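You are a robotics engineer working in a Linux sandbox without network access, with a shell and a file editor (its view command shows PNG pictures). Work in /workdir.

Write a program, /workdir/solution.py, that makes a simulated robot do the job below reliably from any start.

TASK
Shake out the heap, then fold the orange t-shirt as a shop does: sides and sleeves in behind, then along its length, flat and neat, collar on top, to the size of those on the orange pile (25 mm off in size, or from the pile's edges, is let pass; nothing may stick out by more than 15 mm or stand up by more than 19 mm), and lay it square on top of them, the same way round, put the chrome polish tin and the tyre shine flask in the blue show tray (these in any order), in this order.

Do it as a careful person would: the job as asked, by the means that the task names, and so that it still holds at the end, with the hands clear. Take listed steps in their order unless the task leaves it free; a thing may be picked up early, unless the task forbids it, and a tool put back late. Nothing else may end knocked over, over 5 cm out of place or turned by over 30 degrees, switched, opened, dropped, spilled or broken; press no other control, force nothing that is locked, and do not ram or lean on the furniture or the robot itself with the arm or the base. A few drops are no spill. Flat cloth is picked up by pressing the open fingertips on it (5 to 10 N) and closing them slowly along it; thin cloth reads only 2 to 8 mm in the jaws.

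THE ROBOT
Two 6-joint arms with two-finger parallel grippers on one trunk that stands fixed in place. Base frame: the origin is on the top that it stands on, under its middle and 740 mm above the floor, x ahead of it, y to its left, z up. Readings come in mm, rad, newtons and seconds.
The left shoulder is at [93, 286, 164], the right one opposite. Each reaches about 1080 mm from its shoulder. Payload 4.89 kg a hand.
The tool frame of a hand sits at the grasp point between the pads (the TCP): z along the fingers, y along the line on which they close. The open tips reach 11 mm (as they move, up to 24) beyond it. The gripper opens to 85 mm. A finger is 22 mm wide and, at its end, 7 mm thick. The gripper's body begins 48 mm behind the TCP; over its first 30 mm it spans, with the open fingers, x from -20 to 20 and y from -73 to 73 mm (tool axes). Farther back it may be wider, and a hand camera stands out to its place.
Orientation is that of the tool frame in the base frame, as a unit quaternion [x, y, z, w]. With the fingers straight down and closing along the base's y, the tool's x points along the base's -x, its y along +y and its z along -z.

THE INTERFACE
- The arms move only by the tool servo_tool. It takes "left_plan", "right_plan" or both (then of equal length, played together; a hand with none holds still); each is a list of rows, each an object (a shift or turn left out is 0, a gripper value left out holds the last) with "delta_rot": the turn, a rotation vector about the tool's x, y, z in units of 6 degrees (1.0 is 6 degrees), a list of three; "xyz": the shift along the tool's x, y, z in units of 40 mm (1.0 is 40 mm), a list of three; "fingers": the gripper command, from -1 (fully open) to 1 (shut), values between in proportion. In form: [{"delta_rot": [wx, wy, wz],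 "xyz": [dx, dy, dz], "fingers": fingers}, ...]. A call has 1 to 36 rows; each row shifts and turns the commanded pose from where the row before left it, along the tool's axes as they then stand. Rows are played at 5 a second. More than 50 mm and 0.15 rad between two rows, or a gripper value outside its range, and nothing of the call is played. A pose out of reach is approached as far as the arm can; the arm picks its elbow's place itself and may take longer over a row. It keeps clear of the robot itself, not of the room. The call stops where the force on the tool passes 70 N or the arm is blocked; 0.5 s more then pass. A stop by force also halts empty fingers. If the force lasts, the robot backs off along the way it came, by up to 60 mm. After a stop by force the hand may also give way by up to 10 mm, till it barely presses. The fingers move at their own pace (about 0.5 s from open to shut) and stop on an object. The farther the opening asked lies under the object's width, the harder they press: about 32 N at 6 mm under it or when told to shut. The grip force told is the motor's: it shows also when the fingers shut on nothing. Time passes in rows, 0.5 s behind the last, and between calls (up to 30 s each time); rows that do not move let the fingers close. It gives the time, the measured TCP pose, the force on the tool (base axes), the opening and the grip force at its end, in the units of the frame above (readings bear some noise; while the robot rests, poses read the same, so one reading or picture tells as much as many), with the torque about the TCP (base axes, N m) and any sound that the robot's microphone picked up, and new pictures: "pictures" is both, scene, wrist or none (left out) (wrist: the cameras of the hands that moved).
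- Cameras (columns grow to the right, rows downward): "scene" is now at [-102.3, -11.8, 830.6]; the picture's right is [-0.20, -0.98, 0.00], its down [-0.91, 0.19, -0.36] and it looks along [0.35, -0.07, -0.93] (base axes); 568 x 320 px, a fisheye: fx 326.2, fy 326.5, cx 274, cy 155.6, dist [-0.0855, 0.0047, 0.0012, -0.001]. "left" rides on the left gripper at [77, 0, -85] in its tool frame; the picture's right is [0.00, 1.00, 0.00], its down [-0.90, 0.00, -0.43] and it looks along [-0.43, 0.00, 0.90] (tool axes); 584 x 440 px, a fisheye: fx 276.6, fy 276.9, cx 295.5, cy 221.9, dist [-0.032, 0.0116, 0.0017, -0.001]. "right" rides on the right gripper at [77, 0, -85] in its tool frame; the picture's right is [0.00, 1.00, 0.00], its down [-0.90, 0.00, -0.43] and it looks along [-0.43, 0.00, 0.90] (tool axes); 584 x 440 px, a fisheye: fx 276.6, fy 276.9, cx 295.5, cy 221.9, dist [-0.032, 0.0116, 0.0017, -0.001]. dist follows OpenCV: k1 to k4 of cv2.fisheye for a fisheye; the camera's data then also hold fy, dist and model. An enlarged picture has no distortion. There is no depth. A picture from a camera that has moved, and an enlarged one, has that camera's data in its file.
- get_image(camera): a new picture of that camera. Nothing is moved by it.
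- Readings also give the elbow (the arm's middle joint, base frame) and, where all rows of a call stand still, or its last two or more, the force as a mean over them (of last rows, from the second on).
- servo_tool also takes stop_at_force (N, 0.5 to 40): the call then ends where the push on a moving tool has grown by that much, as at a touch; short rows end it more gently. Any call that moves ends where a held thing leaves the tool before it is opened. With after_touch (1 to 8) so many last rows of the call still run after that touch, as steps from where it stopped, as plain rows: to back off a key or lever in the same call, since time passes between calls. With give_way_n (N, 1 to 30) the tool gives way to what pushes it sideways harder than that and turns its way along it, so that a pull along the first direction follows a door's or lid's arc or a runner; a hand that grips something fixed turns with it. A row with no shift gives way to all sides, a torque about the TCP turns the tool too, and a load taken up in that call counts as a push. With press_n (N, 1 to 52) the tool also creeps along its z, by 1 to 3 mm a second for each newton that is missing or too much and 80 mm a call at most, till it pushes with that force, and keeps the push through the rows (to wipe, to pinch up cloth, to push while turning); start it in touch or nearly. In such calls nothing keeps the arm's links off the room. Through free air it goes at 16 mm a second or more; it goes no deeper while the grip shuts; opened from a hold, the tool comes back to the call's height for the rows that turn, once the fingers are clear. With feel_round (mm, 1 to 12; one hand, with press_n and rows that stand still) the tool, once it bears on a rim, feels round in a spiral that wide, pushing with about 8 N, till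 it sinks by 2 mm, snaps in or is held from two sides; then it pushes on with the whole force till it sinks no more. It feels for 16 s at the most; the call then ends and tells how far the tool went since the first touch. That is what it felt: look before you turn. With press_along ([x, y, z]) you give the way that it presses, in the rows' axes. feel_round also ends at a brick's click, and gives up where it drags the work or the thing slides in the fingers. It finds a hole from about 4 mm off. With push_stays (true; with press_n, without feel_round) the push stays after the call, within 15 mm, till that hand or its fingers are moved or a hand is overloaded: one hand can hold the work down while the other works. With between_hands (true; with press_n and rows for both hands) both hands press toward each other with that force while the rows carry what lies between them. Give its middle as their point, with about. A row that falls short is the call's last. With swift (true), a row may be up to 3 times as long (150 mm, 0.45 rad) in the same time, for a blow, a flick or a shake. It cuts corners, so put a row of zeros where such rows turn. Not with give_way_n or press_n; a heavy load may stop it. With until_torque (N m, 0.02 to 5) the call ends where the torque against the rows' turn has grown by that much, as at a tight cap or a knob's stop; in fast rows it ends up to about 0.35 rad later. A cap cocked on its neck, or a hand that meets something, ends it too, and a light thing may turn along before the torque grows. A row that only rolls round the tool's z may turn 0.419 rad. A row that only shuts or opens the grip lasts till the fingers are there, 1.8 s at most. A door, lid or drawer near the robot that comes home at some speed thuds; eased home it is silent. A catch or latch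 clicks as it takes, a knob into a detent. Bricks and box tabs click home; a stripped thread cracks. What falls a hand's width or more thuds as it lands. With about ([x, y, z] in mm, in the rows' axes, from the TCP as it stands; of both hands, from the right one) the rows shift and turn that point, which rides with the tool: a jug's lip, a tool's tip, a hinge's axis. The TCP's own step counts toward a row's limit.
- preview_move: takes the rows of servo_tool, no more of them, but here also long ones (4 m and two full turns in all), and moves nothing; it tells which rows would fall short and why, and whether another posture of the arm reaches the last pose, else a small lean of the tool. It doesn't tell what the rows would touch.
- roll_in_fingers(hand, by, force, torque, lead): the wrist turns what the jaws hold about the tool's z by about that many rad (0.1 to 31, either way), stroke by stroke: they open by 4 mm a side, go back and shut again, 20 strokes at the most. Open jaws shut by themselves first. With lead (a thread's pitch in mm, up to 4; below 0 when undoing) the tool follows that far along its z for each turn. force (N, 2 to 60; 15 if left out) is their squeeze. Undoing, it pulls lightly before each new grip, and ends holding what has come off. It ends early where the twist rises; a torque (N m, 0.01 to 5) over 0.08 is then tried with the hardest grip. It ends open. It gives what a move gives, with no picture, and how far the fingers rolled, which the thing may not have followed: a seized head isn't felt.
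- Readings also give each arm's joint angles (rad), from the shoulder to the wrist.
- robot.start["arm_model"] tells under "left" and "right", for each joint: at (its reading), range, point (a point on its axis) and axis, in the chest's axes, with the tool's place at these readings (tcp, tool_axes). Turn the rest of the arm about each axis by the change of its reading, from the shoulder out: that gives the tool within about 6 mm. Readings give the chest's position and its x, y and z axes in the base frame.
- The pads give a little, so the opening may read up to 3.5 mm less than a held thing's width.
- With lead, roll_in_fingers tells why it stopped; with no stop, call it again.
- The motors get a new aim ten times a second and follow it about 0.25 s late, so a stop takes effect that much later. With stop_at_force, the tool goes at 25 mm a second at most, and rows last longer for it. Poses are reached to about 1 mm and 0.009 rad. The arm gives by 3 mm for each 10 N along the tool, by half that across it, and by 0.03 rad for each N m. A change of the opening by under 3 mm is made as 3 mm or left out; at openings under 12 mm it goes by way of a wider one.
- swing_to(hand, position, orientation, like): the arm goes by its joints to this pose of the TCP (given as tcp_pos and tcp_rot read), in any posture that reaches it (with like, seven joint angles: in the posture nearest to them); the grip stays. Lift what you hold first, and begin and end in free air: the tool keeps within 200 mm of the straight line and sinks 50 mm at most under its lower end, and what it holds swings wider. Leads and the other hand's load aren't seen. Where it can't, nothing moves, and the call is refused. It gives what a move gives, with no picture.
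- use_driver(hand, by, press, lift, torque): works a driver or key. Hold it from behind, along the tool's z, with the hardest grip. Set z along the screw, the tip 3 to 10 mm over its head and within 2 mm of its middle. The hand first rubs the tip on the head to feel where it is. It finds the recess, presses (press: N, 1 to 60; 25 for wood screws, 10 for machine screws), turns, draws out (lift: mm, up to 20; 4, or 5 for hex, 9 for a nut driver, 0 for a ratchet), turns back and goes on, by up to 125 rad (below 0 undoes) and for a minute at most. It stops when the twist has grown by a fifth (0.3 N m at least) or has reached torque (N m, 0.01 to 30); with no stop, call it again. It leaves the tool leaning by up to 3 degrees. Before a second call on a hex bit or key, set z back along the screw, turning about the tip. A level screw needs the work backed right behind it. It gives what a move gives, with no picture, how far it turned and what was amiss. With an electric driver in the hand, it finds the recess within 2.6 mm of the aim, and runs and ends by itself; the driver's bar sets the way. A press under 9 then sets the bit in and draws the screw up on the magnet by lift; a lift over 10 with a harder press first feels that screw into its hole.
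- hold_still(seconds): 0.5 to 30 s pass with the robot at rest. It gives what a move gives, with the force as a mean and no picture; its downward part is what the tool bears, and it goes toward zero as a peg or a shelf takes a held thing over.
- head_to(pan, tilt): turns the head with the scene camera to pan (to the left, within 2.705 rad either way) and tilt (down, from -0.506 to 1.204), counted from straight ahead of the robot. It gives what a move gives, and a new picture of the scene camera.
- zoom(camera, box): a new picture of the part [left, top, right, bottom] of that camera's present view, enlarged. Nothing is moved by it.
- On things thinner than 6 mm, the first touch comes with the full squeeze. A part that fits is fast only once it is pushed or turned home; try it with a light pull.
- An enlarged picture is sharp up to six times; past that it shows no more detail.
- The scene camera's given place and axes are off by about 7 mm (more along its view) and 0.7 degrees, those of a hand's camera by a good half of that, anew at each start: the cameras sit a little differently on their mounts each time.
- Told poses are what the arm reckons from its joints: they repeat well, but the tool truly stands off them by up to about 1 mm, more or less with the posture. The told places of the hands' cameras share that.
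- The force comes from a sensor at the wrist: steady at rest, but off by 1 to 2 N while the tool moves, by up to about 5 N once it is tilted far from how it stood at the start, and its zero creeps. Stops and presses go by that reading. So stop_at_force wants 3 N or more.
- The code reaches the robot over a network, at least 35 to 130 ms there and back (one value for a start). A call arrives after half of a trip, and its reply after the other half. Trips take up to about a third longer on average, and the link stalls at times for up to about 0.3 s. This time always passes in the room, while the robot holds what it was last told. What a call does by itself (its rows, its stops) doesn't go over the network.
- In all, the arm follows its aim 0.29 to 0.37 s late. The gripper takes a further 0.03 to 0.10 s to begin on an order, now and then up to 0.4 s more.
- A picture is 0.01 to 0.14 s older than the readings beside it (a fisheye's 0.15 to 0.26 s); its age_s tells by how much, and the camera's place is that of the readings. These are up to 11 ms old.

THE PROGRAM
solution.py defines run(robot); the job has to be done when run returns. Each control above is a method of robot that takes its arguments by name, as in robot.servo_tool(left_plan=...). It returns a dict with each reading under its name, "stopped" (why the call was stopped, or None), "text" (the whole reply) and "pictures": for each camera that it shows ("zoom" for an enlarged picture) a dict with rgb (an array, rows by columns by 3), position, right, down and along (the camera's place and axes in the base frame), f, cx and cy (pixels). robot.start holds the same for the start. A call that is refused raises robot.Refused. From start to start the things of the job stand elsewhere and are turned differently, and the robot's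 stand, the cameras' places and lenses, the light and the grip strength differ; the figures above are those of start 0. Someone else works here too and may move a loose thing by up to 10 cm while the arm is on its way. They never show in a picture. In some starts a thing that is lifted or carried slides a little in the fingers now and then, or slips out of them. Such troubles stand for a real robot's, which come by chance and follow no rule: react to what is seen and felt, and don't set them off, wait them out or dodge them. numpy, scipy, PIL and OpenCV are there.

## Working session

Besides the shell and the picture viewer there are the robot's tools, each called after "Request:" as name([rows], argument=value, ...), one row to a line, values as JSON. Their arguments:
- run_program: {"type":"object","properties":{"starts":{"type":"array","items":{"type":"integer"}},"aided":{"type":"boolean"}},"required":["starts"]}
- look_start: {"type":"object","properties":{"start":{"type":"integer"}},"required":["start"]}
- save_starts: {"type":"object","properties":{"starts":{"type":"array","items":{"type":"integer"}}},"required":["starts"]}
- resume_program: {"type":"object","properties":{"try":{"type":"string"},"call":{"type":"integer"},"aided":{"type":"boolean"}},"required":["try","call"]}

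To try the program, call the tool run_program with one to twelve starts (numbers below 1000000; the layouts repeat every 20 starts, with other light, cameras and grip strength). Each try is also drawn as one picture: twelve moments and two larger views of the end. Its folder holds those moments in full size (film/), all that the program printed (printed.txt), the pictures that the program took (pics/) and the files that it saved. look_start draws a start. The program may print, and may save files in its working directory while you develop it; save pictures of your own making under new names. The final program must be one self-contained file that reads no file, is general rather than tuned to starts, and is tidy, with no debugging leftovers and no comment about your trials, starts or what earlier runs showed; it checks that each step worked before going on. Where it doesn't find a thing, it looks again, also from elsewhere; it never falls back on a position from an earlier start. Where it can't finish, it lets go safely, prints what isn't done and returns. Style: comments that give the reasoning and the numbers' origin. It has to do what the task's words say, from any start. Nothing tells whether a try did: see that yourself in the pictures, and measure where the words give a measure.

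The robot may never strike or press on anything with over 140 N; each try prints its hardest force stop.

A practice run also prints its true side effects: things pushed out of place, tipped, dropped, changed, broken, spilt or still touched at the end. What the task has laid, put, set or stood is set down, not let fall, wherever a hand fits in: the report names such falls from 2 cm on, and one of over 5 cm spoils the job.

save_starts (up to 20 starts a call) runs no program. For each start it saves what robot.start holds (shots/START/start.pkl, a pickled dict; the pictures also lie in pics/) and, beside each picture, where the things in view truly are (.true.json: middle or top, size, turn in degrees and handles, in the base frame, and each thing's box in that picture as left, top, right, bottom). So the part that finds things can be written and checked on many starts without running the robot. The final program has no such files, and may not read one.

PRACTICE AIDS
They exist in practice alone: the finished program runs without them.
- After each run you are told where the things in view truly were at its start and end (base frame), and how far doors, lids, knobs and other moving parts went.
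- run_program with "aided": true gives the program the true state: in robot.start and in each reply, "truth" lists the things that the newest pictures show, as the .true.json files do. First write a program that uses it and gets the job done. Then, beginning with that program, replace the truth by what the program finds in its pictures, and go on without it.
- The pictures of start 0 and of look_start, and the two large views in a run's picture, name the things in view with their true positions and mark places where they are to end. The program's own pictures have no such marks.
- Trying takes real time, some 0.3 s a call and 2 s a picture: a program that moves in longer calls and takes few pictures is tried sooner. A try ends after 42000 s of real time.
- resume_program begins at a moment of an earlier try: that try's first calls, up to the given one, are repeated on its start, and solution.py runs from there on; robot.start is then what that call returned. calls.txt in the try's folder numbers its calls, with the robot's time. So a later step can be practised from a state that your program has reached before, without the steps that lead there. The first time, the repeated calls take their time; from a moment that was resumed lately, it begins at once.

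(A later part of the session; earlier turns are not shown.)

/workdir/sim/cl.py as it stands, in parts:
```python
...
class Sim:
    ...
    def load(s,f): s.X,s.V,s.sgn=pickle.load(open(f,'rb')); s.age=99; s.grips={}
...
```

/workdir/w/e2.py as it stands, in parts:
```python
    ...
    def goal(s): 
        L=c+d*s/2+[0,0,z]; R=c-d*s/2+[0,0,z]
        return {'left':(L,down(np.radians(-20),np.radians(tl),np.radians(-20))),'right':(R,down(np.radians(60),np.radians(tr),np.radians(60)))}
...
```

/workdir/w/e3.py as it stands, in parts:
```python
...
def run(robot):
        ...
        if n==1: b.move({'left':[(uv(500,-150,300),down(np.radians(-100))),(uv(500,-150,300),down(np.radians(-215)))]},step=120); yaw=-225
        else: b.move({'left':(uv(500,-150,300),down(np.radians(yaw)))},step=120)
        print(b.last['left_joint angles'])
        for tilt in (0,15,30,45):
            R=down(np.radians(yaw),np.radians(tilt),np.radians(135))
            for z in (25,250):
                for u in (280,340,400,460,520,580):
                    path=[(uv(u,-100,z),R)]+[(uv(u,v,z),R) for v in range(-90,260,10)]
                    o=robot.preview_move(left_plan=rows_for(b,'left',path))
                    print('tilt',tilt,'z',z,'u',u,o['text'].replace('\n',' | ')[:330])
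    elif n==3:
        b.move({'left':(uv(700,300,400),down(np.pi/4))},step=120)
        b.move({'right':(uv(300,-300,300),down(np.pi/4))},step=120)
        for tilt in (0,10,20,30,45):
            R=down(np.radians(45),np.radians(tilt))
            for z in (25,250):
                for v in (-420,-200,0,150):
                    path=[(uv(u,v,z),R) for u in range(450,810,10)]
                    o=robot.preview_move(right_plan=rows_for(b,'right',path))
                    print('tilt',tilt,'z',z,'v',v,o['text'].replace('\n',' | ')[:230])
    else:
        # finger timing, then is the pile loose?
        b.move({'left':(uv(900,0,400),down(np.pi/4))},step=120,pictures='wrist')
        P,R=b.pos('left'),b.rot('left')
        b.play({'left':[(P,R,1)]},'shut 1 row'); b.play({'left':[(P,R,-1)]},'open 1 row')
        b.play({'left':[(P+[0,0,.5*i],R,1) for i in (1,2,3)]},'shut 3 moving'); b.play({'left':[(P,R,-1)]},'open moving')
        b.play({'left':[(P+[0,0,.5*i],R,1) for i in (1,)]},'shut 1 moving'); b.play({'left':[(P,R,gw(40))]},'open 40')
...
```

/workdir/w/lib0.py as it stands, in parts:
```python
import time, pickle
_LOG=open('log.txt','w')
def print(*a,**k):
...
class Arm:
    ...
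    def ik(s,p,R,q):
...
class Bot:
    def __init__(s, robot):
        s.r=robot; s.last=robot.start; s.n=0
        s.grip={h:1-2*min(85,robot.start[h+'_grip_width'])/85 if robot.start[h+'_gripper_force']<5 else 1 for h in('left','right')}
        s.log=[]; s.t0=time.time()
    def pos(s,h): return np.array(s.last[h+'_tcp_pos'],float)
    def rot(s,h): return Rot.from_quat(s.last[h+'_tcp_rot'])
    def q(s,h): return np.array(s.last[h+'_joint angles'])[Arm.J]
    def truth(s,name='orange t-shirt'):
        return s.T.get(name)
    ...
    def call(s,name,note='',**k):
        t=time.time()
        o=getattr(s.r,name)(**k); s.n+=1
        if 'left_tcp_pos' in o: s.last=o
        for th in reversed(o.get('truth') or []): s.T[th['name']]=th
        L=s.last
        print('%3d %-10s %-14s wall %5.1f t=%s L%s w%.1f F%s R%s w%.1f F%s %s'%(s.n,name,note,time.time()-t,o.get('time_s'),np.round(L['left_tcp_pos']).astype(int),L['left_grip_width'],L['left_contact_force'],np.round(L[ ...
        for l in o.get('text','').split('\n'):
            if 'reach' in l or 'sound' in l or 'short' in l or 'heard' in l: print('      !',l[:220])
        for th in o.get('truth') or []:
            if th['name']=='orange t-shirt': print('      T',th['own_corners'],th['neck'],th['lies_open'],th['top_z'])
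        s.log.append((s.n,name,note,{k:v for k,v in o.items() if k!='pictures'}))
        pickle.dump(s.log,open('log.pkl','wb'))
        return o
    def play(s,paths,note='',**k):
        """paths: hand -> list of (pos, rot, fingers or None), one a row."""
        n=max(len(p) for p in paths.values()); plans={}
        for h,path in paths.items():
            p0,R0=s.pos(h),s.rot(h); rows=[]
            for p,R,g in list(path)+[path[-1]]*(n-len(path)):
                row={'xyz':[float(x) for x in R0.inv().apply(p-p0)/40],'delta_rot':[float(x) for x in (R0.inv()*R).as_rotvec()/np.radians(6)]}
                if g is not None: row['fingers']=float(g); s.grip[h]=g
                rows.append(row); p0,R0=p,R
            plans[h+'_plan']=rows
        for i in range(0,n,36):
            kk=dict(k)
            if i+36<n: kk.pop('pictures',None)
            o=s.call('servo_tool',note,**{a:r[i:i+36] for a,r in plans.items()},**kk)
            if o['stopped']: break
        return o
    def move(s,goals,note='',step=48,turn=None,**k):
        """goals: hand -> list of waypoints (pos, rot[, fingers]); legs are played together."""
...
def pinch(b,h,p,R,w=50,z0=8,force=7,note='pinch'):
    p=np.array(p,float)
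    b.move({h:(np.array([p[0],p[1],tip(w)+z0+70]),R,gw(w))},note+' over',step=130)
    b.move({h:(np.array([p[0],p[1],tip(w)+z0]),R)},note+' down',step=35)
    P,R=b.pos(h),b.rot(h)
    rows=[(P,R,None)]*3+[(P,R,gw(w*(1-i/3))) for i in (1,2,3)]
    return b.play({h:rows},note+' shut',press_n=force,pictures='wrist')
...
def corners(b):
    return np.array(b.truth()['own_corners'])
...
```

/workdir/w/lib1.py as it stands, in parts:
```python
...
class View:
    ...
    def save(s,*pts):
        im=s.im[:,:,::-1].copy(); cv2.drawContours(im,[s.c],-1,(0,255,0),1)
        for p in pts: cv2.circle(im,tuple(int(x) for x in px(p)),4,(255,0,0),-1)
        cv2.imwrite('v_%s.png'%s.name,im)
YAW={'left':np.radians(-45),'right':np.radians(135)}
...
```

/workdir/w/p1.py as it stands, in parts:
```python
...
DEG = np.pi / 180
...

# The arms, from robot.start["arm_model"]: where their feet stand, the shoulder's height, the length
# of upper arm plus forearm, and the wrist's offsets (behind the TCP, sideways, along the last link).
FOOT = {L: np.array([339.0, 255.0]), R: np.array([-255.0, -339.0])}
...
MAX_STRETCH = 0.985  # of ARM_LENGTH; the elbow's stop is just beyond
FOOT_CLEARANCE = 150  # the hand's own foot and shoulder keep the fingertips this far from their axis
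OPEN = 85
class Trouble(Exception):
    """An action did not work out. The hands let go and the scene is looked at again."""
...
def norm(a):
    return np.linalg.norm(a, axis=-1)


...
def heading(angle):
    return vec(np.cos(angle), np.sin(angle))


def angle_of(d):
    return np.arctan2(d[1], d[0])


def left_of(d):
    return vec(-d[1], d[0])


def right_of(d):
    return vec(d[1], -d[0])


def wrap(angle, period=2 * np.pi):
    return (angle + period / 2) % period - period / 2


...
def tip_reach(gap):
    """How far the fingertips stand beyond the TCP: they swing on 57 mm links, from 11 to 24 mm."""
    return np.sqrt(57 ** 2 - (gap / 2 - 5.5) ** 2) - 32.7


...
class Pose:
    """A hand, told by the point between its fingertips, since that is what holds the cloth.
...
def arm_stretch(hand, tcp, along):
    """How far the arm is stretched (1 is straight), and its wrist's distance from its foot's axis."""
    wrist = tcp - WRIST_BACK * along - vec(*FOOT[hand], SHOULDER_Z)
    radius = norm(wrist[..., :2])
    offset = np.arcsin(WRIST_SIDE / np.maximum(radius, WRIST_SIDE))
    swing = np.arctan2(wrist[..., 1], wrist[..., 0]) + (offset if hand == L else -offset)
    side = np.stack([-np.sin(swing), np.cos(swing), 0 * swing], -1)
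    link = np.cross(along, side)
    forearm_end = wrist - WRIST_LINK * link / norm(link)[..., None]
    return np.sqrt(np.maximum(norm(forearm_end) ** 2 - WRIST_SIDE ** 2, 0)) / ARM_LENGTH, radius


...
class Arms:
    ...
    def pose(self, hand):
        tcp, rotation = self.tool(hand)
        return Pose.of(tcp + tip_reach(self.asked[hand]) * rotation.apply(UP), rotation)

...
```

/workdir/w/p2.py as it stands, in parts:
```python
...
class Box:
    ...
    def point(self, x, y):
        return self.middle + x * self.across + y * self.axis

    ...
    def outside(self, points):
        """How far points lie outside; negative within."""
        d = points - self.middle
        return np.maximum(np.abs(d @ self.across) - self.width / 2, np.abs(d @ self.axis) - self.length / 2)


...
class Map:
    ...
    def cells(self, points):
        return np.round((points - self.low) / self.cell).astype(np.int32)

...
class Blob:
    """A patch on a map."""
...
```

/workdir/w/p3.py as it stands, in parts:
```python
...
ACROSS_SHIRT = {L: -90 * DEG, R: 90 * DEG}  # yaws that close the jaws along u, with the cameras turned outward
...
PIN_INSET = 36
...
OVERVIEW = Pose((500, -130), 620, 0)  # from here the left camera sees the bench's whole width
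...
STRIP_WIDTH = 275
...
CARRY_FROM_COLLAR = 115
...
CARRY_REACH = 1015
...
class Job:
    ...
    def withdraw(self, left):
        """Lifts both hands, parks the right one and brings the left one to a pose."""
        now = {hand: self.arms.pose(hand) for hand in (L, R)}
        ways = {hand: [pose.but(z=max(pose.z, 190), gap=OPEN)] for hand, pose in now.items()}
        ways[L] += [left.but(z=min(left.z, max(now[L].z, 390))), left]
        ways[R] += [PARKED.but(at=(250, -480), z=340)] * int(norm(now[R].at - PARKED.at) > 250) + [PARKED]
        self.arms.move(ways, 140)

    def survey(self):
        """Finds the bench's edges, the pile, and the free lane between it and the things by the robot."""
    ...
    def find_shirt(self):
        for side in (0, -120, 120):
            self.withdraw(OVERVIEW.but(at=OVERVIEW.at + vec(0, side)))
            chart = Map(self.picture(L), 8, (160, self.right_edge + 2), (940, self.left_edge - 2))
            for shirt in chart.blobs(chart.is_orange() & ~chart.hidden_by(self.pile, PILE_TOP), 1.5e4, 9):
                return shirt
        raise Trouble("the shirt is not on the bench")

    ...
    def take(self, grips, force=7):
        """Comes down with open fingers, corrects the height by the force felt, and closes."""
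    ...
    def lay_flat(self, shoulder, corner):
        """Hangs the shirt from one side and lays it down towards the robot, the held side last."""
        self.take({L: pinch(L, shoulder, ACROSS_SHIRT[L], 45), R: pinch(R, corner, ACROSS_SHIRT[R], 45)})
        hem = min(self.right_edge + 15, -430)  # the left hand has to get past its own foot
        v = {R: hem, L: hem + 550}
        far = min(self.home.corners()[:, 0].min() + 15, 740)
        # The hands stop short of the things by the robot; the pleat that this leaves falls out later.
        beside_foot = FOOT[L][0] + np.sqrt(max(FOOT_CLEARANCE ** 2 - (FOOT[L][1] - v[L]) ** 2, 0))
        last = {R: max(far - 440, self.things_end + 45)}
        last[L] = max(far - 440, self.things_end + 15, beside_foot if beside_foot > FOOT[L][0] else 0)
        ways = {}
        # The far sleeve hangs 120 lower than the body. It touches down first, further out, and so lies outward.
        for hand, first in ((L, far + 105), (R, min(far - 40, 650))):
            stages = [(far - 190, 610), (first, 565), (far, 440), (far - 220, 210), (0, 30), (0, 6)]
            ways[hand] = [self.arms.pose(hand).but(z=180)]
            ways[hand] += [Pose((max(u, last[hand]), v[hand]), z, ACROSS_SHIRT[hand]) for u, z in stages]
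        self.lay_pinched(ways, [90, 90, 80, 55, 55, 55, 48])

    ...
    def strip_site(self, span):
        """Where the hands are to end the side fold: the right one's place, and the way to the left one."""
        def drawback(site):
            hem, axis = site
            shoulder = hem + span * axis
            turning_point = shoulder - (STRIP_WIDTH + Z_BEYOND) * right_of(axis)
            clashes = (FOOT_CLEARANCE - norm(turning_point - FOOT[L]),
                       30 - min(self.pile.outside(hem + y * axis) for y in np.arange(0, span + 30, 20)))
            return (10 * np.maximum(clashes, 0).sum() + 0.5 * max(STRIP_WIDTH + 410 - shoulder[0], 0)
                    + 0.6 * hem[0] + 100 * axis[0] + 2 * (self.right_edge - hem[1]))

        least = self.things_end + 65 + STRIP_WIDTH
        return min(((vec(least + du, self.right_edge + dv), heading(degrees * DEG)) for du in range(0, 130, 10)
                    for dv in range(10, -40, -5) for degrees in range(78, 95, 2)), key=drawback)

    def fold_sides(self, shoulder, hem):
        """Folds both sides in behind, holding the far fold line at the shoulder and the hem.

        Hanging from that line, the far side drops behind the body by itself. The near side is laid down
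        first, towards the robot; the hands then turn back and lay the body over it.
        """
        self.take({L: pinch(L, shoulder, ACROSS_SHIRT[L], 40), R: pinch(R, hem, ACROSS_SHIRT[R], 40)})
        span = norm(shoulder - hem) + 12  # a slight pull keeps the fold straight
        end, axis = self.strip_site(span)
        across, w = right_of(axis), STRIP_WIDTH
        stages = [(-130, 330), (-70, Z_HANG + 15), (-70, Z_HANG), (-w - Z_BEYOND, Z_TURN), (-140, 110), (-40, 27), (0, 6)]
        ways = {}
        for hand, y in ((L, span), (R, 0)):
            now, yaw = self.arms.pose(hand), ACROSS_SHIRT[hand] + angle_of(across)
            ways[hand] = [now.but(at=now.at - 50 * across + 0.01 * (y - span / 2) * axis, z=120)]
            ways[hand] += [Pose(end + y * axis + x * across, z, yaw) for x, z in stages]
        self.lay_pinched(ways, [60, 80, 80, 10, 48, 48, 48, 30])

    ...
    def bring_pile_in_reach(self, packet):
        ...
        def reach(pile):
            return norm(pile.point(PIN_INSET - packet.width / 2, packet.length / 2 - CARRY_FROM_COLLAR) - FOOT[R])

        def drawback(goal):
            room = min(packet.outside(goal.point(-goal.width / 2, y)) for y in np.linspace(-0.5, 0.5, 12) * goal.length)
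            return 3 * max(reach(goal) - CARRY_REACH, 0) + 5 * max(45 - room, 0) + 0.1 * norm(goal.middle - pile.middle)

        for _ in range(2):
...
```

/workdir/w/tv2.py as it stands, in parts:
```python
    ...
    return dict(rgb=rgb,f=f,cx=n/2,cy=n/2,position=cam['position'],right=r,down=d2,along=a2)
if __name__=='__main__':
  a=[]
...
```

```bash
cd /workdir; cat > w/hx.py <<'E'


# ======================================================================== trial harness
import time, pickle, traceback
_LOG = open('log.txt', 'w'); _print = print
def print(*a, **k):
    _LOG.write(' '.join(str(x) for x in a) + '\n'); _LOG.flush()
np.set_printoptions(precision=1, suppress=True)
STARTPOS = [[523, 396], [624, 342], [548, 304], [461, 524], [495, 264], [552, 251], [520, 293], [537, 335], [575, 407], [482, 287], [529, 187], [610, 331], [543, 307], [570, 378], [497, 261], [501, 252], [502, 250], [540, 152], [526, 390], [571, 359]]
def B3(p): return TO_BENCH.apply(p)
def I(p): return np.round(p).astype(int).tolist()
class Logged:
    def __init__(s, robot):
        s.r = robot; s.start = robot.start; s.Refused = robot.Refused; s.n = 0; s.T = {}; s.log = []; s.t0 = time.time(); s.lastT = None
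        for th in reversed(robot.start.get('truth') or []): s.T[th['name']] = th
    def __getattr__(s, name):
        def call(**k):
            t = time.time(); o = getattr(s.r, name)(**k); s.n += 1
            for th in reversed(o.get('truth') or []): s.T[th['name']] = th
            line = '%3d %-10s %2d wall %5.1f' % (s.n, name, len(k.get('left_plan') or k.get('right_plan') or []), time.time() - t)
            if 'left_tcp_pos' in o:
                line += ' t=%.1f' % o['time_s']
                for h in (L, R):
                    if name == 'servo_tool' and h + '_plan' in k:
                        r = TO_BENCH * Rotation.from_quat(o[h + '_tcp_rot']); g = min(o[h + '_grip_width'], 85)
                        p = Pose.of(B3(o[h + '_tcp_pos']) + tip_reach(g) * r.apply(UP), r)
                        line += ' | %s %s y%d l%d w%.1f g%d F%s' % (h[0].upper(), p.tips, p.yaw / DEG, norm(p.lean) / DEG, g, o[h + '_gripper_force'], B3(o[h + '_contact_force']))
            print(line, (o.get('stopped') or '')[:160])
            for l in o.get('text', '').split('\n'):
                if any(w in l for w in ('reach', 'sound', 'short', 'heard')): print('      !', l[:260])
            th = s.T.get('orange t-shirt')
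            if th and th != s.lastT:
                s.lastT = th; print('      T', I(B3(th['own_corners'])), I(B3(th['neck'])), th['lies_open'], th['top_z'])
            s.log.append((s.n, name, '', {a: b for a, b in o.items() if a != 'pictures'}))
            pickle.dump(s.log, open('log.pkl', 'wb'))
            return o
        return call
def show(v):
    if isinstance(v, Box): return 'Box(%s %.1fdeg %dx%d)' % (v.middle, angle_of(v.axis) / DEG - 90, v.width, v.length)
    if isinstance(v, Blob): return 'Blob(%s area %d fill %.2f)' % (show(v.box), v.area, v.fill)
    if isinstance(v, (tuple, list)): return '(' + ', '.join(map(show, v)) + ')'
    if isinstance(v, dict): return show(list(v.values()))
    return getattr(v, '__name__', None) or str(v)
def traced(f):
    def g(self, *a, **k):
        print('==', f.__name__, show(a), 'min %.1f' % ((time.time() - self.robot.t0) / 60)); r = f(self, *a, **k)
        if r is not None: print('  ->', f.__name__, show(r))
        return r
    return g
for _n in 'survey find_pile find_shirt put_down shake_out lay_diagonal lay_flat strip_site fold_sides fold_length slide_pile stack return_pile locate put_in_tray'.split():
    if hasattr(Job, _n): setattr(Job, _n, traced(getattr(Job, _n)))
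def save_view(blob, name, pts=()):
    m = blob.map; im = np.ascontiguousarray(np.clip(m.rgb * 140, 0, 255).astype(np.uint8)[:, :, ::-1])
    cv2.polylines(im, [m.cells(blob.outline)], True, (0, 255, 0), 1)
    for p in pts: cv2.circle(im, tuple(int(x) for x in m.cells(p)), 3, (255, 0, 0), -1)
    cv2.imwrite('v_%s.png' % name, im.transpose(1, 0, 2)[::-1, ::-1])
def truth_box(t): return Box(B3(t['centre'])[:2], left_of(heading(wrap((t['yaw'] - 45) * DEG, np.pi))), *t['size'][:2])
def which(robot): return int(np.argmin(norm(np.array(STARTPOS) - robot.start['left_tcp_pos'][:2])))
def report(job):
    print('shift', job.shift, 'edges', job.right_edge, job.left_edge, 'things_end %.0f lane %.0f' % (job.things_end, job.lane), show(job.home))
    for n, t in job.robot.T.items():
        if t.get('size') and 'centre' in t: print('   truth', n, show(truth_box(t)), 'max u %.0f' % truth_box(t).corners()[:, 0].max())
E
cat > w/r1.py <<'E'
def attempt(job, f, *a):
    try: return f(*a)
    except (Trouble, job.robot.Refused) as e:
        print('!!! TROUBLE', f.__name__, e); job.notes.append(str(e)[:60])
def rehearse(job):
    arms = job.arms; edge = job.right_edge; lane = job.lane
    real_gap = arms.gap; arms.gap = lambda h: max(real_gap(h), 3)
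    job.withdraw(OVERVIEW)
    attempt(job, job.shake_out, job.heap)
    if arms.asked[R] > 20:
        attempt(job, job.take, {R: pinch(R, vec(lane - 45, edge + 80), 77 * DEG, 60)}); attempt(job, job.lay_diagonal, 735)
    job.withdraw(OVERVIEW)
    attempt(job, job.lay_flat, vec(lane - 15, min(edge + 550, 70)), vec(lane - 110, edge + 50)); job.withdraw(OVERVIEW)
    far = min(job.home.corners()[:, 0].min() + 15, 740); hem = min(edge + 15, -430)
    attempt(job, job.fold_sides, vec(far - 89, hem + 590), vec(far - 89, max(hem, edge + 16))); job.withdraw(OVERVIEW)
    end, axis = job.strip_site(605)
    strip = Box(end - 137 * right_of(axis) + 317 * axis, axis, 275, 667); fold = strip.point(0, 333 - 362)
    attempt(job, job.fold_length, strip, {L: fold + 137 * strip.across, R: fold - 137 * strip.across})
    packet = Box(fold + (edge + 20 - fold[1] + 185) * axis, axis, 280, 370); print('packet', show(packet))
    attempt(job, job.bring_pile_in_reach, packet); report(job); job.withdraw(OVERVIEW)
    attempt(job, job.stack, packet)
    attempt(job, job.return_pile); report(job)
    arms.gap = real_gap
def run(robot):
    job = Job(Logged(robot)); job.notes = []
    try:
        job.survey(); report(job); job.heap = sh = job.find_shirt(); save_view(sh, 'heap')
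        tip = sh.outline[np.argmax(norm(sh.outline - sh.middle))]; inward = sh.inward(tip)
        job.take({L: pinch(L, tip + 18 * inward, wrap(angle_of(inward) + 65 * DEG, np.pi) - 65 * DEG, 70)}, 6)
        p = job.arms.pose(L)
        job.arms.move({L: [p.but(z=300), Pose((640, -50), 780, 0), Pose((680, job.left_edge + 200), 780, 0), Pose((680, job.left_edge + 220), 100, 0), Pose((680, job.left_edge + 220), 100, 0, gap=85)]}, 140)
        rehearse(job)
        attempt(job, job.put_in_tray, find_flask, FLASK_WIDTH, 55, 1); attempt(job, job.put_in_tray, find_tin, TIN_WIDTH, 22, -1)
        job.withdraw(OVERVIEW)
    except Exception: print(traceback.format_exc()); job.notes.append('CRASH')
    _print(job.notes)
E
cat > w/dry.py <<'E'
# kinematic dry run of the rehearsal: a fake robot that follows the rows with IK
import sys,pickle,os,numpy as np
from scipy.spatial.transform import Rotation as Rot
os.makedirs('/tmp/dry',exist_ok=True); os.chdir('/tmp/dry')
K={}; exec(open('/workdir/w/lib0.py').read().replace("'log.txt'","'x.txt'"),K)
S={}; exec(''.join(open(f'/workdir/w/{n}.py').read() for n in ('p1','p2','p3','hx','r1')),S); globals().update({k:v for k,v in S.items() if k!='print' and not k.startswith('__')})
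class Fake:
    Refused=KeyError
    def __init__(s,n):
        s.start=pickle.load(open(f'/workdir/shots/{n}/start.pkl','rb')); s.st={k:v for k,v in s.start.items() if k not in('pictures','text')}
        s.arm={h:K['Arm'](s.start['arm_model'][h],np.array(s.start['chest position'])) for h in('left','right')}
        s.q={h:s.arm[h].at.copy() for h in s.arm}; s.t=0
    def servo_tool(s,left_plan=None,right_plan=None,swift=False,**k):
        for h,pl in(('left',left_plan),('right',right_plan)):
            if not pl: continue
            p=np.array(s.st[h+'_tcp_pos']); R=Rot.from_quat(s.st[h+'_tcp_rot'])
            for i,r in enumerate(pl):
                d=np.array(r['xyz'])*40; w=np.array(r['delta_rot'])*np.radians(6); f=3 if swift else 1
                assert np.linalg.norm(d)<=50*f and np.linalg.norm(w)<=.15*f,(d,w)
                p=p+R.apply(d); R=R*Rot.from_rotvec(w); q=s.arm[h].ik(p,R,s.q[h])
                if 'fingers' in r: s.st[h+'_grip_width']=max(3,(1-r['fingers'])*42.5)
                if q is None: S['print']('   IKFAIL',h,i,B3(p).round(),s.q[h].round(2))
                else:
                    if np.abs(q-s.q[h]).max()>0.7: S['print']('   JUMP',h,i,(q-s.q[h]).round(2))
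                    s.q[h]=q
            s.st[h+'_tcp_pos']=list(p); s.st[h+'_tcp_rot']=list(R.as_quat())
        s.t+=0.2*len(left_plan or right_plan)+.6; s.st['time_s']=round(s.t,1)
        return dict(s.st,text='',stopped=None)
LAY={1:(-490,275,921,4,14),0:(-440,230,850,21,0),3:(-390,337,941,70,-1),17:(-490,270,815,-23,-6),18:(-490,337,916,-4,-17),7:(-490,320,947,-23,4)}
class Heap:
    outline=np.array([[480.,-170],[600,-300],[650,-200]]); middle=np.array([600.,-230])
    def inward(s,p): return np.array([0.9,-0.43])
for n in map(int,sys.argv[1:]):
    S['print']('START',n); e,te,pu,pv,py=LAY[n]
    job=Job(Logged(Fake(n))); job.notes=[]; job.right_edge=e; job.left_edge=e+810; job.things_end=te; job.home=job.pile=Box(vec(pu,pv),heading((90+py)*DEG),286,372); job.lane=(te+job.home.corners()[:,0].min())/2
    job.heap=Heap()
    def pic(h): raise Trouble('no picture')
    job.picture=pic
    sp=job.slide_pile
    def slide(goal): sp(goal); job.true=goal
    def fp(near,top=0,beside=None): job.withdraw(Pose(near+vec(17,0),440,0)); return job.true
    job.true=job.pile; job.slide_pile=slide; job.find_pile=fp
    rehearse(job)
E
python3 w/dry.py 1 && cut -c1-200 /tmp/dry/log.txt
```

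```text
START 1
  1 servo_tool  7 wall   0.0 t=2.0 | L [ 500. -130.  620.] y0 l0 w85.0 g0 F[ 0.1 -0.2 -0.1] | R [  60. -480.  390.] y44 l0 w85.0 g0 F[-0.2 -0.1 -0.2] 
== shake_out (<__main__.Heap object at 0x7fb71bbb1010>) min 0.0
  2 servo_tool  5 wall   0.0 t=3.6 | L [ 496.2 -177.7   56.4] y-25 l0 w70.0 g0 F[ 0.1 -0.2 -0.1] 
  3 servo_tool  2 wall   0.0 t=4.6 | L [ 496.2 -177.7    1.4] y-25 l0 w70.0 g0 F[ 0.1 -0.2 -0.1] 
  4 servo_tool  5 wall   0.0 t=6.2 | L [ 496.2 -177.7   -0.5] y-25 l0 w3.0 g0 F[ 0.1 -0.2 -0.1] 
  5 servo_tool 31 wall   0.0 t=13.0 | L [562.4  18.5 314.9] y-89 l0 w3.0 g0 F[ 0.1 -0.2 -0.1] | R [ 465.6 -400.5  240. ] y76 l0 w85.0 g0 F[-0.2 -0.1 -0.2] 
!!! TROUBLE g no picture
  6 servo_tool  3 wall   0.0 t=14.2 | R [ 461.1 -410.    56.4] y76 l0 w60.0 g0 F[-0.2 -0.1 -0.2] 
  7 servo_tool  2 wall   0.0 t=15.2 | R [ 461.1 -410.     1.4] y76 l0 w60.0 g0 F[-0.2 -0.1 -0.2] 
  8 servo_tool  5 wall   0.0 t=16.8 | R [ 461.1 -410.    -0.8] y76 l0 w3.0 g0 F[-0.2 -0.1 -0.2] 
== lay_diagonal (735) min 0.0
  9 servo_tool 34 wall   0.0 t=24.2 | L [ 643.4 -209.4   71. ] y-145 l0 w40.0 g0 F[ 0.1 -0.2 -0.1] | R [ 396.1 -440.    61. ] y35 l0 w40.0 g0 F[-0.2 -0.1 -0.2] 
 10 servo_tool 10 wall   0.0 t=26.8 | L [ 500. -130.  620.] y0 l0 w85.0 g0 F[ 0.1 -0.2 -0.1] | R [  60. -480.  390.] y44 l0 w85.0 g0 F[-0.2 -0.1 -0.2] 
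== lay_flat ([491.1  60. ], [ 396.1 -440. ]) min 0.0
 11 servo_tool  5 wall   0.0 t=28.4 | L [488.   64.   57.9] y-52 l7 w45.0 g0 F[ 0.1 -0.2 -0.1] | R [ 396.1 -440.    56.4] y89 l0 w45.0 g0 F[-0.2 -0.1 -0.2] 
 12 servo_tool  2 wall   0.0 t=29.4 | L [488.   64.    2.9] y-52 l7 w45.0 g0 F[ 0.1 -0.2 -0.1] | R [ 396.1 -440.     1.4] y89 l0 w45.0 g0 F[-0.2 -0.1 -0.2] 
 13 servo_tool  5 wall   0.0 t=31.0 | L [488.   64.1   0.7] y-52 l7 w3.0 g0 F[ 0.1 -0.2 -0.1] | R [ 396.1 -440.    -0.8] y89 l0 w3.0 g0 F[-0.2 -0.1 -0.2] 
 14 servo_tool 32 wall   0.0 t=38.0 | L [300.  75.  55.] y-90 l18 w40.0 g0 F[ 0.1 -0.2 -0.1] | R [ 320. -475.   55.] y89 l0 w40.0 g0 F[-0.2 -0.1 -0.2] 
 15 servo_tool  7 wall   0.0 t=40.0 | L [ 500. -130.  620.] y0 l0 w85.0 g0 F[ 0.1 -0.2 -0.1] | R [  60. -480.  390.] y44 l0 w85.0 g0 F[-0.2 -0.1 -0.2] 
== fold_sides ([651. 115.], [ 651. -474.]) min 0.0
 16 servo_tool  6 wall   0.0 t=41.8 | L [651.  115.   56.4] y-89 l0 w40.0 g0 F[ 0.1 -0.2 -0.1] | R [ 654.2 -474.5   57.4] y-8 l4 w40.0 g0 F[-0.2 -0.1 -0.2] 
 17 servo_tool  2 wall   0.0 t=42.8 | L [651.  115.    1.4] y-90 l0 w40.0 g0 F[ 0.1 -0.2 -0.1] | R [ 654.2 -474.5    2.4] y-8 l4 w40.0 g0 F[-0.2 -0.1 -0.2] 
 18 servo_tool  5 wall   0.0 t=44.4 | L [651.  115.   -0.8] y-89 l0 w3.0 g0 F[ 0.1 -0.2 -0.1] | R [ 654.2 -474.5    0.1] y-8 l4 w3.0 g0 F[-0.2 -0.1 -0.2] 
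== strip_site (601.0) min 0.0
  -> strip_site ([ 615. -480.], [-0.  1.])
 19 servo_tool 36 wall   0.0 t=52.2 | L [594.  120.6  10. ] y-88 l0 w40.0 g0 F[ 0.1 -0.2 -0.1] | R [ 615. -480.   10.] y91 l0 w40.0 g0 F[-0.2 -0.1 -0.2] 
 20 servo_tool  1 wall   0.0 t=53.0 | L [594.  120.6  55. ] y-88 l0 w40.0 g0 F[ 0.1 -0.2 -0.1] | R [ 615. -480.   55.] y91 l0 w40.0 g0 F[-0.2 -0.1 -0.2] 
 21 servo_tool  7 wall   0.0 t=55.0 | L [ 500. -130.  620.] y0 l0 w85.0 g0 F[ 0.1 -0.2 -0.1] | R [  60. -480.  390.] y44 l0 w85.0 g0 F[-0.2 -0.1 -0.2] 
== strip_site (605) min 0.0
  -> strip_site ([ 615. -480.], [-0.  1.])
== fold_length (Box([ 467. -168.] 2.0deg 275x667), ([ 604.9 -192.2], [ 331.1 -201.7])) min 0.0
 22 servo_tool  6 wall   0.0 t=56.8 | L [ 602.3 -192.3   57.4] y-87 l5 w60.0 g0 F[ 0.1 -0.2 -0.1] | R [ 333.8 -201.6   57.4] y92 l5 w60.0 g0 F[-0.2 -0.1 -0.2] 
 23 servo_tool  2 wall   0.0 t=57.8 | L [ 602.3 -192.3    2.4] y-87 l5 w60.0 g0 F[ 0.1 -0.2 -0.1] | R [ 333.8 -201.6    2.4] y91 l5 w60.0 g0 F[-0.2 -0.1 -0.2] 
 24 servo_tool  7 wall   0.0 t=59.8 | L [ 575.  -193.2    2.1] y-87 l29 w3.0 g0 F[ 0.1 -0.2 -0.1] | R [ 361.1 -200.7    2.1] y92 l29 w3.0 g0 F[-0.2 -0.1 -0.2] 
 25 servo_tool 28 wall   0.0 t=66.0 | L [ 611.6 -460.5   57.4] y-88 l5 w60.0 g0 F[ 0.1 -0.2 -0.1] | R [ 343.2 -469.9   57.4] y92 l5 w60.0 g0 F[-0.2 -0.1 -0.2] 
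packet Box([ 471.1 -284.9] 2.0deg 280x370)
== slide_pile (Box([820.4 -26.1] 19.4deg 286x372)) min 0.0
 26 servo_tool  9 wall   0.0 t=68.4 | L [1090.2   61.    80. ] y14 l0 w85.0 g0 F[ 0.1 -0.2 -0.1] 
 27 servo_tool 20 wall   0.0 t=73.0 | L [983.6  46.4  90. ] y19 l0 w85.0 g0 F[ 0.1 -0.2 -0.1] 
 28 servo_tool  5 wall   0.0 t=74.6 | L [837.4 -26.1 440. ] y0 l0 w85.0 g0 F[ 0.1 -0.2 -0.1] | R [  60. -480.  390.] y44 l0 w85.0 g0 F[-0.2 -0.1 -0.2] 
shift [0. 0. 0.] edges -490 320 things_end 275 lane 506 Box([921.   4.] 14.0deg 286x372)
 29 servo_tool  6 wall   0.0 t=76.4 | L [ 500. -130.  620.] y0 l0 w85.0 g0 F[ 0.1 -0.2 -0.1] | R [  60. -480.  390.] y44 l0 w85.0 g0 F[-0.2 -0.1 -0.2] 
== stack (Box([ 471.1 -284.9] 2.0deg 280x370)) min 0.0
 30 servo_tool  8 wall   0.0 t=78.6 | L [ 605.3 -210.2   61.2] y-88 l12 w60.0 g0 F[ 0.1 -0.2 -0.1] | R [ 332.  -219.8   61.2] y-88 l12 w60.0 g0 F[-0.2 -0.1 -0.2] 
 31 servo_tool  2 wall   0.0 t=79.6 | L [ 605.3 -210.2    6.2] y-88 l12 w60.0 g0 F[ 0.1 -0.2 -0.1] | R [ 332.  -219.8    6.2] y-87 l12 w60.0 g0 F[-0.2 -0.1 -0.2] 
 32 servo_tool  8 wall   0.0 t=81.8 | L [ 580.3 -211.1    6.2] y-87 l41 w3.0 g0 F[ 0.1 -0.2 -0.1] | R [ 357.  -218.9    6.2] y-87 l41 w3.0 g0 F[-0.2 -0.1 -0.2] 
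 33 servo_tool 36 wall   0.0 t=89.6 | L [902.6  77.   54.1] y-67 l42 w3.0 g0 F[ 0.1 -0.2 -0.1] | R [691.8   2.9  54.1] y-73 l42 w3.0 g0 F[-0.2 -0.1 -0.2] 
 34 servo_tool  9 wall   0.0 t=92.0 | L [926.2  85.2  93.2] y-70 l12 w60.0 g0 F[ 0.1 -0.2 -0.1] | R [668.2  -5.4  93.2] y-70 l19 w60.0 g0 F[-0.2 -0.1 -0.2] 
== return_pile () min 0.0
 35 servo_tool  8 wall   0.0 t=94.2 | L [837.4 -26.1 440. ] y0 l0 w85.0 g0 F[ 0.1 -0.2 -0.1] | R [  60. -480.  390.] y45 l0 w85.0 g0 F[-0.2 -0.1 -0.2] 
== slide_pile (Box([921.   4.] 14.0deg 286x372)) min 0.0
 36 servo_tool  5 wall   0.0 t=95.8 | L [647.7 -71.6  80. ] y19 l19 w85.0 g0 F[ 0.1 -0.2 -0.1] 
 37 servo_tool 20 wall   0.0 t=100.4 | L [744.8 -25.1  90. ] y14 l19 w85.0 g0 F[ 0.1 -0.2 -0.1] 
 38 servo_tool  5 wall   0.0 t=102.0 | L [938.   4. 440.] y0 l0 w85.0 g0 F[ 0.1 -0.2 -0.1] | R [  60. -480.  390.] y44 l0 w85.0 g0 F[-0.2 -0.1 -0.2] 
shift [0. 0. 0.] edges -490 320 things_end 275 lane 506 Box([921.   4.] 14.0deg 286x372)
```

```bash
cd /workdir; python3 - <<'E'
s=open('w/p3.py').read()
s=s.replace("""            ways[hand] = [self.arms.pose(hand).but(z=180)]
            ways[hand] += [Pose((max(u, last[hand]), v[hand]), z, ACROSS_SHIRT[hand]) for u, z in stages]""","""            now = self.arms.pose(hand)
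            ways[hand] = [now.but(z=180)] + [Pose((max(u, last[hand]), v[hand]), z, now.yaw) for u, z in stages]""")
s=s.replace("""            now, yaw = self.arms.pose(hand), ACROSS_SHIRT[hand] + angle_of(across)
""","""            now = self.arms.pose(hand)
""").replace("[Pose(end + y * axis + x * across, z, yaw) for x, z in stages]","[Pose(end + y * axis + x * across, z, now.yaw) for x, z in stages]")
open('w/p3.py','w').write(s)
E
python3 w/dry.py 0 3 17 18 7 && grep -E "START|IKFAIL|JUMP|TROUBLE|-> strip|packet|slide_pile" /tmp/dry/log.txt | cut -c1-160
```

```text
START 0
!!! TROUBLE g no picture
   IKFAIL left 10 [558. 125. 616.] [-1.2 -0.6  1.3  0.9  1.3 -1.4]
   IKFAIL left 11 [572. 128. 608.] [-1.2 -0.6  1.3  0.9  1.3 -1.4]
   IKFAIL left 12 [585. 131. 599.] [-1.2 -0.6  1.3  0.9  1.3 -1.4]
   IKFAIL left 13 [608. 128. 602.] [-1.2 -0.6  1.3  0.9  1.3 -1.4]
  -> strip_site ([ 570. -430.], [-0.  1.])
  -> strip_site ([ 570. -430.], [-0.  1.])
packet Box([ 426.1 -234.9] 2.0deg 280x370)
== slide_pile (Box([800.6  13.2] 17.9deg 286x372)) min 0.0
== slide_pile (Box([850.  21.] 0.0deg 286x372)) min 0.0
START 3
!!! TROUBLE g no picture
  -> strip_site ([ 677. -415.], [-0.1  1. ])
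  -> strip_site ([ 787. -425.], [-0.1  1. ])
packet Box([ 632.9 -184.9] 4.0deg 280x370)
== slide_pile (Box([886.9  60.2] 21.5deg 286x372)) min 0.0
== slide_pile (Box([849.7  45.6] 21.5deg 286x372)) min 0.0
   IKFAIL right 18 [ 800. -193.  334.] [0.6 1.2 0.3 2.7 0.7 1.7]
   IKFAIL right 19 [ 801. -193.  309.] [0.6 1.2 0.3 2.7 0.7 1.7]
   IKFAIL right 20 [ 789. -162.  278.] [0.6 1.2 0.3 2.7 0.7 1.7]
   IKFAIL right 21 [ 778. -134.  250.] [0.6 1.2 0.3 2.7 0.7 1.7]
== slide_pile (Box([941.  70.] -1.0deg 286x372)) min 0.0
START 17
!!! TROUBLE g no picture
  -> strip_site ([ 610. -480.], [-0.  1.])
  -> strip_site ([ 610. -480.], [-0.  1.])
packet Box([ 466.1 -284.9] 2.0deg 280x370)
== slide_pile (Box([790.  -22.3] 2.9deg 286x372)) min 0.0
== slide_pile (Box([815. -23.] -6.0deg 286x372)) min 0.0
START 18
!!! TROUBLE g no picture
  -> strip_site ([ 677. -480.], [-0.1  1. ])
  -> strip_site ([ 677. -480.], [-0.1  1. ])
packet Box([ 526.  -284.8] 4.0deg 280x370)
== slide_pile (Box([821.1  -8. ] 21.8deg 286x372)) min 0.0
   IKFAIL right 20 [ 773. -247.  334.] [0.6 1.2 0.2 2.5 0.6 1.6]
== slide_pile (Box([916.  -4.] -17.0deg 286x372)) min 0.0
START 7
!!! TROUBLE g no picture
  -> strip_site ([ 660. -480.], [-0.1  1. ])
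  -> strip_site ([ 660. -480.], [-0.1  1. ])
packet Box([ 509.  -284.8] 4.0deg 280x370)
== slide_pile (Box([824.  -45.5] 16.8deg 286x372)) min 0.0
== slide_pile (Box([947. -23.] 4.0deg 286x372)) min 0.0<string>:119: RuntimeWarning: invalid value encountered in divide
```

```bash
cd /workdir; python3 - <<'E'
s=open('w/p1.py').read()
s=s.replace("link / norm(link)[..., None]","link / (norm(link)[..., None] + 1e-9)")
open('w/p1.py','w').write(s)
s=open('w/p3.py').read()
s=s.replace("""        for hand, first in ((L, far + 105), (R, min(far - 40, 650))):
            stages = [(far - 190, 610), (first, 565),""","""        for hand, first in ((L, far + 105), (R, min(far - 40, 650))):
            stages = [(first - 130, 600), (first, 565),""")
s=s.replace("""            return norm(pile.point(PIN_INSET - packet.width / 2, packet.length / 2 - CARRY_FROM_COLLAR) - FOOT[R])
""","""            ends = (-packet.length / 2 - 10, packet.length / 2 - CARRY_FROM_COLLAR)
            return max(norm(pile.point(PIN_INSET - packet.width / 2, y) - FOOT[R]) for y in ends)
""")
s=s.replace("for degrees in range(78, 95, 2)), key=drawback)","for degrees in range(78, 91, 2)), key=drawback)")
s=s.replace("""                       30 - min(self.pile.outside(hem + y * axis) for y in np.arange(0, span + 30, 20)))""","""                       30 - self.pile.outside(hem + np.outer(np.arange(0, span + 30, 20), axis)).min())""")
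open('w/p3.py','w').write(s)
s=open('w/r1.py').read()
s=s.replace("""        job.withdraw(OVERVIEW)
    except""","""        job.withdraw(OVERVIEW)
        n = which(robot); az, yaw, z = {0: (-100, -90, 250), 3: (-55, -90, 250), 17: (-55, -30, 250), 18: (-55, -90, 300), 7: (-130, -90, 250), 11: (-55, -180, 250)}.get(n, (-55, -90, 250))
        for r in (230, 170, 150, 135, 120, 105, 90):
            print('probe', az, yaw, z, r); attempt(job, job.arms.move, {L: [Pose(FOOT[L] + r * heading(az * DEG), z, yaw * DEG)]})
        job.withdraw(OVERVIEW)
    except""")
open('w/r1.py','w').write(s)
E
python3 w/dry.py 0 3 17 18 7 && grep -E "START|IKFAIL|JUMP|TROUBLE|-> strip|packet|slide_pile" /tmp/dry/log.txt | cut -c1-160; python3 -c "
import pickle; print(pickle.load(open('shots/1/start.pkl','rb'))['arm_model']['left']['range'])"; cat w/p1.py w/p2.py w/p3.py w/hx.py w/r1.py > solution.py
```

```text
START 0
!!! TROUBLE g no picture
  -> strip_site ([ 570. -455.], [0. 1.])
  -> strip_site ([ 570. -465.], [0. 1.])
packet Box([ 433. -235.] 0.0deg 280x370)
== slide_pile (Box([795.4  14.3] 14.0deg 286x372)) min 0.0
== slide_pile (Box([850.  21.] 0.0deg 286x372)) min 0.0
START 3
!!! TROUBLE g no picture
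  -> strip_site ([ 757. -415.], [0. 1.])
  -> strip_site ([ 767. -425.], [0. 1.])
packet Box([ 630. -185.] 0.0deg 280x370)
== slide_pile (Box([901.3  65. ] 15.3deg 286x372)) min 0.0
== slide_pile (Box([886.9  60.8] 16.9deg 286x372)) min 0.0
   IKFAIL right 18 [ 781. -169.  335.] [0.7 1.2 0.4 2.7 0.8 1.8]
   IKFAIL right 19 [ 819. -174.  334.] [0.7 1.2 0.4 2.7 0.8 1.8]
   IKFAIL right 20 [ 819. -174.  309.] [0.7 1.2 0.4 2.7 0.8 1.8]
   IKFAIL right 21 [ 811. -145.  281.] [0.7 1.2 0.4 2.7 0.8 1.8]
   IKFAIL right 22 [ 803. -119.  256.] [0.7 1.2 0.4 2.7 0.8 1.8]
   IKFAIL right 23 [795. -91. 228.] [0.7 1.2 0.4 2.7 0.8 1.8]
   IKFAIL right 24 [787. -63. 201.] [0.7 1.2 0.4 2.7 0.8 1.8]
   IKFAIL right 25 [778. -34. 174.] [0.7 1.2 0.4 2.7 0.8 1.8]
   IKFAIL right 26 [770.  -6. 146.] [0.7 1.2 0.4 2.7 0.8 1.8]
   IKFAIL right 27 [762.  21. 126.] [0.7 1.2 0.4 2.7 0.8 1.8]
   IKFAIL right 28 [754.  49. 105.] [0.7 1.2 0.4 2.7 0.8 1.8]
   IKFAIL right 29 [745.  80.  82.] [0.7 1.2 0.4 2.7 0.8 1.8]
   IKFAIL right 30 [743.  81.  78.] [0.7 1.2 0.4 2.7 0.8 1.8]
== slide_pile (Box([941.  70.] -1.0deg 286x372)) min 0.0
START 17
!!! TROUBLE g no picture
  -> strip_site ([ 610. -485.], [0. 1.])
  -> strip_site ([ 610. -490.], [0. 1.])
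packet Box([ 473. -285.] 0.0deg 280x370)
== slide_pile (Box([795.  -22.3] 2.2deg 286x372)) min 0.0
== slide_pile (Box([815. -23.] -6.0deg 286x372)) min 0.0
START 18
!!! TROUBLE g no picture
  -> strip_site ([ 687. -495.], [0. 1.])
  -> strip_site ([ 677. -500.], [0. 1.])
packet Box([ 540. -285.] 0.0deg 280x370)
== slide_pile (Box([710.4  58.9] -17.0deg 286x372)) min 0.0
== slide_pile (Box([916.  -4.] -17.0deg 286x372)) min 0.0
START 7
!!! TROUBLE g no picture
  -> strip_site ([ 690. -495.], [0. 1.])
  -> strip_site ([ 740. -480.], [0. 1.])
packet Box([ 609.7 -284.9] -2.0deg 280x370)
== slide_pile (Box([927.2 -25.5] 10.1deg 286x372)) min 0.0
== slide_pile (Box([912.4 -28.4] 12.4deg 286x372)) min 0.0
   IKFAIL right 18 [ 827. -257.  334.] [0.6 1.3 0.2 2.7 0.8 1.8]
   IKFAIL right 19 [ 827. -257.  309.] [0.6 1.3 0.2 2.7 0.8 1.8]
   IKFAIL right 20 [ 821. -228.  281.] [0.6 1.3 0.2 2.7 0.8 1.8]
   IKFAIL right 21 [ 815. -202.  256.] [0.6 1.3 0.2 2.7 0.8 1.8]
   IKFAIL right 22 [ 809. -173.  229.] [0.6 1.3 0.2 2.7 0.8 1.8]
   IKFAIL right 23 [ 803. -144.  201.] [0.6 1.3 0.2 2.7 0.8 1.8]
   IKFAIL right 24 [ 797. -115.  174.] [0.6 1.3 0.2 2.7 0.8 1.8]
   IKFAIL right 25 [791. -86. 146.] [0.6 1.3 0.2 2.7 0.8 1.8]
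   IKFAIL right 26 [784. -57. 125.] [0.6 1.3 0.2 2.7 0.8 1.8]
   IKFAIL right 27 [778. -28. 104.] [0.6 1.3 0.2 2.7 0.8 1.8]
   IKFAIL right 28 [772.   2.  82.] [0.6 1.3 0.2 2.7 0.8 1.8]
   IKFAIL right 29 [771.   3.  78.] [0.6 1.3 0.2 2.7 0.8 1.8]
== slide_pile (Box([947. -23.] 4.0deg 286x372)) min 0.0
[[-2.96706, 2.96706], [-1.65806, 1.95477], [0.0, 0.0], [0.03491, 2.86234], [-1.15192, 4.76475], [-2.96706, 2.96706], [-3.05433, 3.05433]]
```

```bash
cd /workdir; python3 - <<'E'
s=open('w/p3.py').read()
s=s.replace("""            return (10 * np.maximum(clashes, 0).sum() + 0.5 * max(STRIP_WIDTH + 410 - shoulder[0], 0)
                    + 0.6 * hem[0] + 100 * axis[0] + 2 * (self.right_edge - hem[1]))""","""            return 10 * np.maximum(clashes, 0).sum() + hem[0] + 100 * axis[0] + 0.04 * (self.right_edge + 10 - hem[1]) ** 2""")
s=s.replace("for dv in range(10, -40, -5)","for dv in range(10, -50, -5)").replace("least = self.things_end + 65 + STRIP_WIDTH","least = max(self.things_end + 65, 340) + STRIP_WIDTH")
s=s.replace("""            room = min(packet.outside(goal.point(-goal.width / 2, y)) for y in np.linspace(-0.5, 0.5, 12) * goal.length)
            return 3 * max(reach(goal) - CARRY_REACH, 0) + 5 * max(45 - room, 0) + 0.1 * norm(goal.middle - pile.middle)
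""","""            rim = np.array([goal.point(-goal.width / 2, y) for y in np.linspace(-0.5, 0.5, 20) * goal.length])
            clashes = (reach(goal) - CARRY_REACH, 12 - packet.outside(rim).min(),
                       50 - goal.outside(packet.point(packet.width / 2, packet.length / 2 - CARRY_FROM_COLLAR)))
            return np.maximum(clashes, 0).sum() + 0.05 * norm(goal.middle - pile.middle)
""")
open('w/p3.py','w').write(s)
s=open('w/p1.py').read()
s=s.replace("FOOT_CLEARANCE = 150","FOOT_CLEARANCE = 140")
open('w/p1.py','w').write(s)
E
python3 w/dry.py 0 3 17 18 7 && grep -E "START|IKFAIL|JUMP|TROUBLE|-> strip|packet|slide_pile" /tmp/dry/log.txt | cut -c1-160;  cat w/p1.py w/p2.py w/p3.py w/hx.py w/r1.py > solution.py
```

```text
START 0
!!! TROUBLE g no picture
  -> strip_site ([ 615. -470.], [0. 1.])
  -> strip_site ([ 615. -480.], [0. 1.])
packet Box([ 478. -235.] 0.0deg 280x370)
== slide_pile (Box([795.4  14.3] 14.0deg 286x372)) min 0.0
== slide_pile (Box([850.  21.] 0.0deg 286x372)) min 0.0
START 3
!!! TROUBLE g no picture
  -> strip_site ([ 757. -400.], [0. 1.])
  -> strip_site ([ 767. -435.], [0. 1.])
packet Box([ 630. -185.] 0.0deg 280x370)
== slide_pile (Box([901.3  65. ] 15.3deg 286x372)) min 0.0
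== slide_pile (Box([886.9  60.9] 16.1deg 286x372)) min 0.0
   IKFAIL right 19 [ 816. -173.  334.] [0.7 1.4 0.1 2.6 0.8 1.8]
   IKFAIL right 20 [ 816. -173.  309.] [0.7 1.4 0.1 2.6 0.8 1.8]
   IKFAIL right 21 [ 808. -144.  281.] [0.7 1.4 0.1 2.6 0.8 1.8]
   IKFAIL right 22 [ 801. -118.  256.] [0.7 1.4 0.1 2.6 0.8 1.8]
   IKFAIL right 23 [793. -90. 228.] [0.7 1.4 0.1 2.6 0.8 1.8]
   IKFAIL right 24 [785. -61. 201.] [0.7 1.4 0.1 2.6 0.8 1.8]
   IKFAIL right 25 [777. -33. 173.] [0.7 1.4 0.1 2.6 0.8 1.8]
   IKFAIL right 26 [769.  -5. 146.] [0.7 1.4 0.1 2.6 0.8 1.8]
   IKFAIL right 27 [761.  24. 125.] [0.7 1.4 0.1 2.6 0.8 1.8]
   IKFAIL right 28 [753.  51. 105.] [0.7 1.4 0.1 2.6 0.8 1.8]
   IKFAIL right 29 [745.  82.  82.] [0.7 1.4 0.1 2.6 0.8 1.8]
   IKFAIL right 30 [743.  83.  78.] [0.7 1.4 0.1 2.6 0.8 1.8]
   IKFAIL right 31 [742.  85.  74.] [0.7 1.4 0.1 2.6 0.8 1.8]
   IKFAIL right 34 [740.  91.  60.] [1.  1.6 0.2 2.9 1.4 1.7]
== slide_pile (Box([941.  70.] -1.0deg 286x372)) min 0.0
START 17
!!! TROUBLE g no picture
  -> strip_site ([ 615. -480.], [0. 1.])
  -> strip_site ([ 615. -480.], [0. 1.])
packet Box([ 478. -285.] 0.0deg 280x370)
== slide_pile (Box([770.1 -25.5] 12.4deg 286x372)) min 0.0
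== slide_pile (Box([815. -23.] -6.0deg 286x372)) min 0.0
START 18
!!! TROUBLE g no picture
  -> strip_site ([ 677. -490.], [0. 1.])
  -> strip_site ([ 677. -490.], [0. 1.])
packet Box([ 540. -285.] 0.0deg 280x370)
== slide_pile (Box([710.4  58.9] -17.0deg 286x372)) min 0.0
== slide_pile (Box([916.  -4.] -17.0deg 286x372)) min 0.0
START 7
!!! TROUBLE g no picture
  -> strip_site ([ 660. -490.], [0. 1.])
  -> strip_site ([ 660. -490.], [0. 1.])
packet Box([ 523. -285.] 0.0deg 280x370)
== slide_pile (Box([818.1 -39.6] 10.6deg 286x372)) min 0.0
== slide_pile (Box([947. -23.] 4.0deg 286x372)) min 0.0
```

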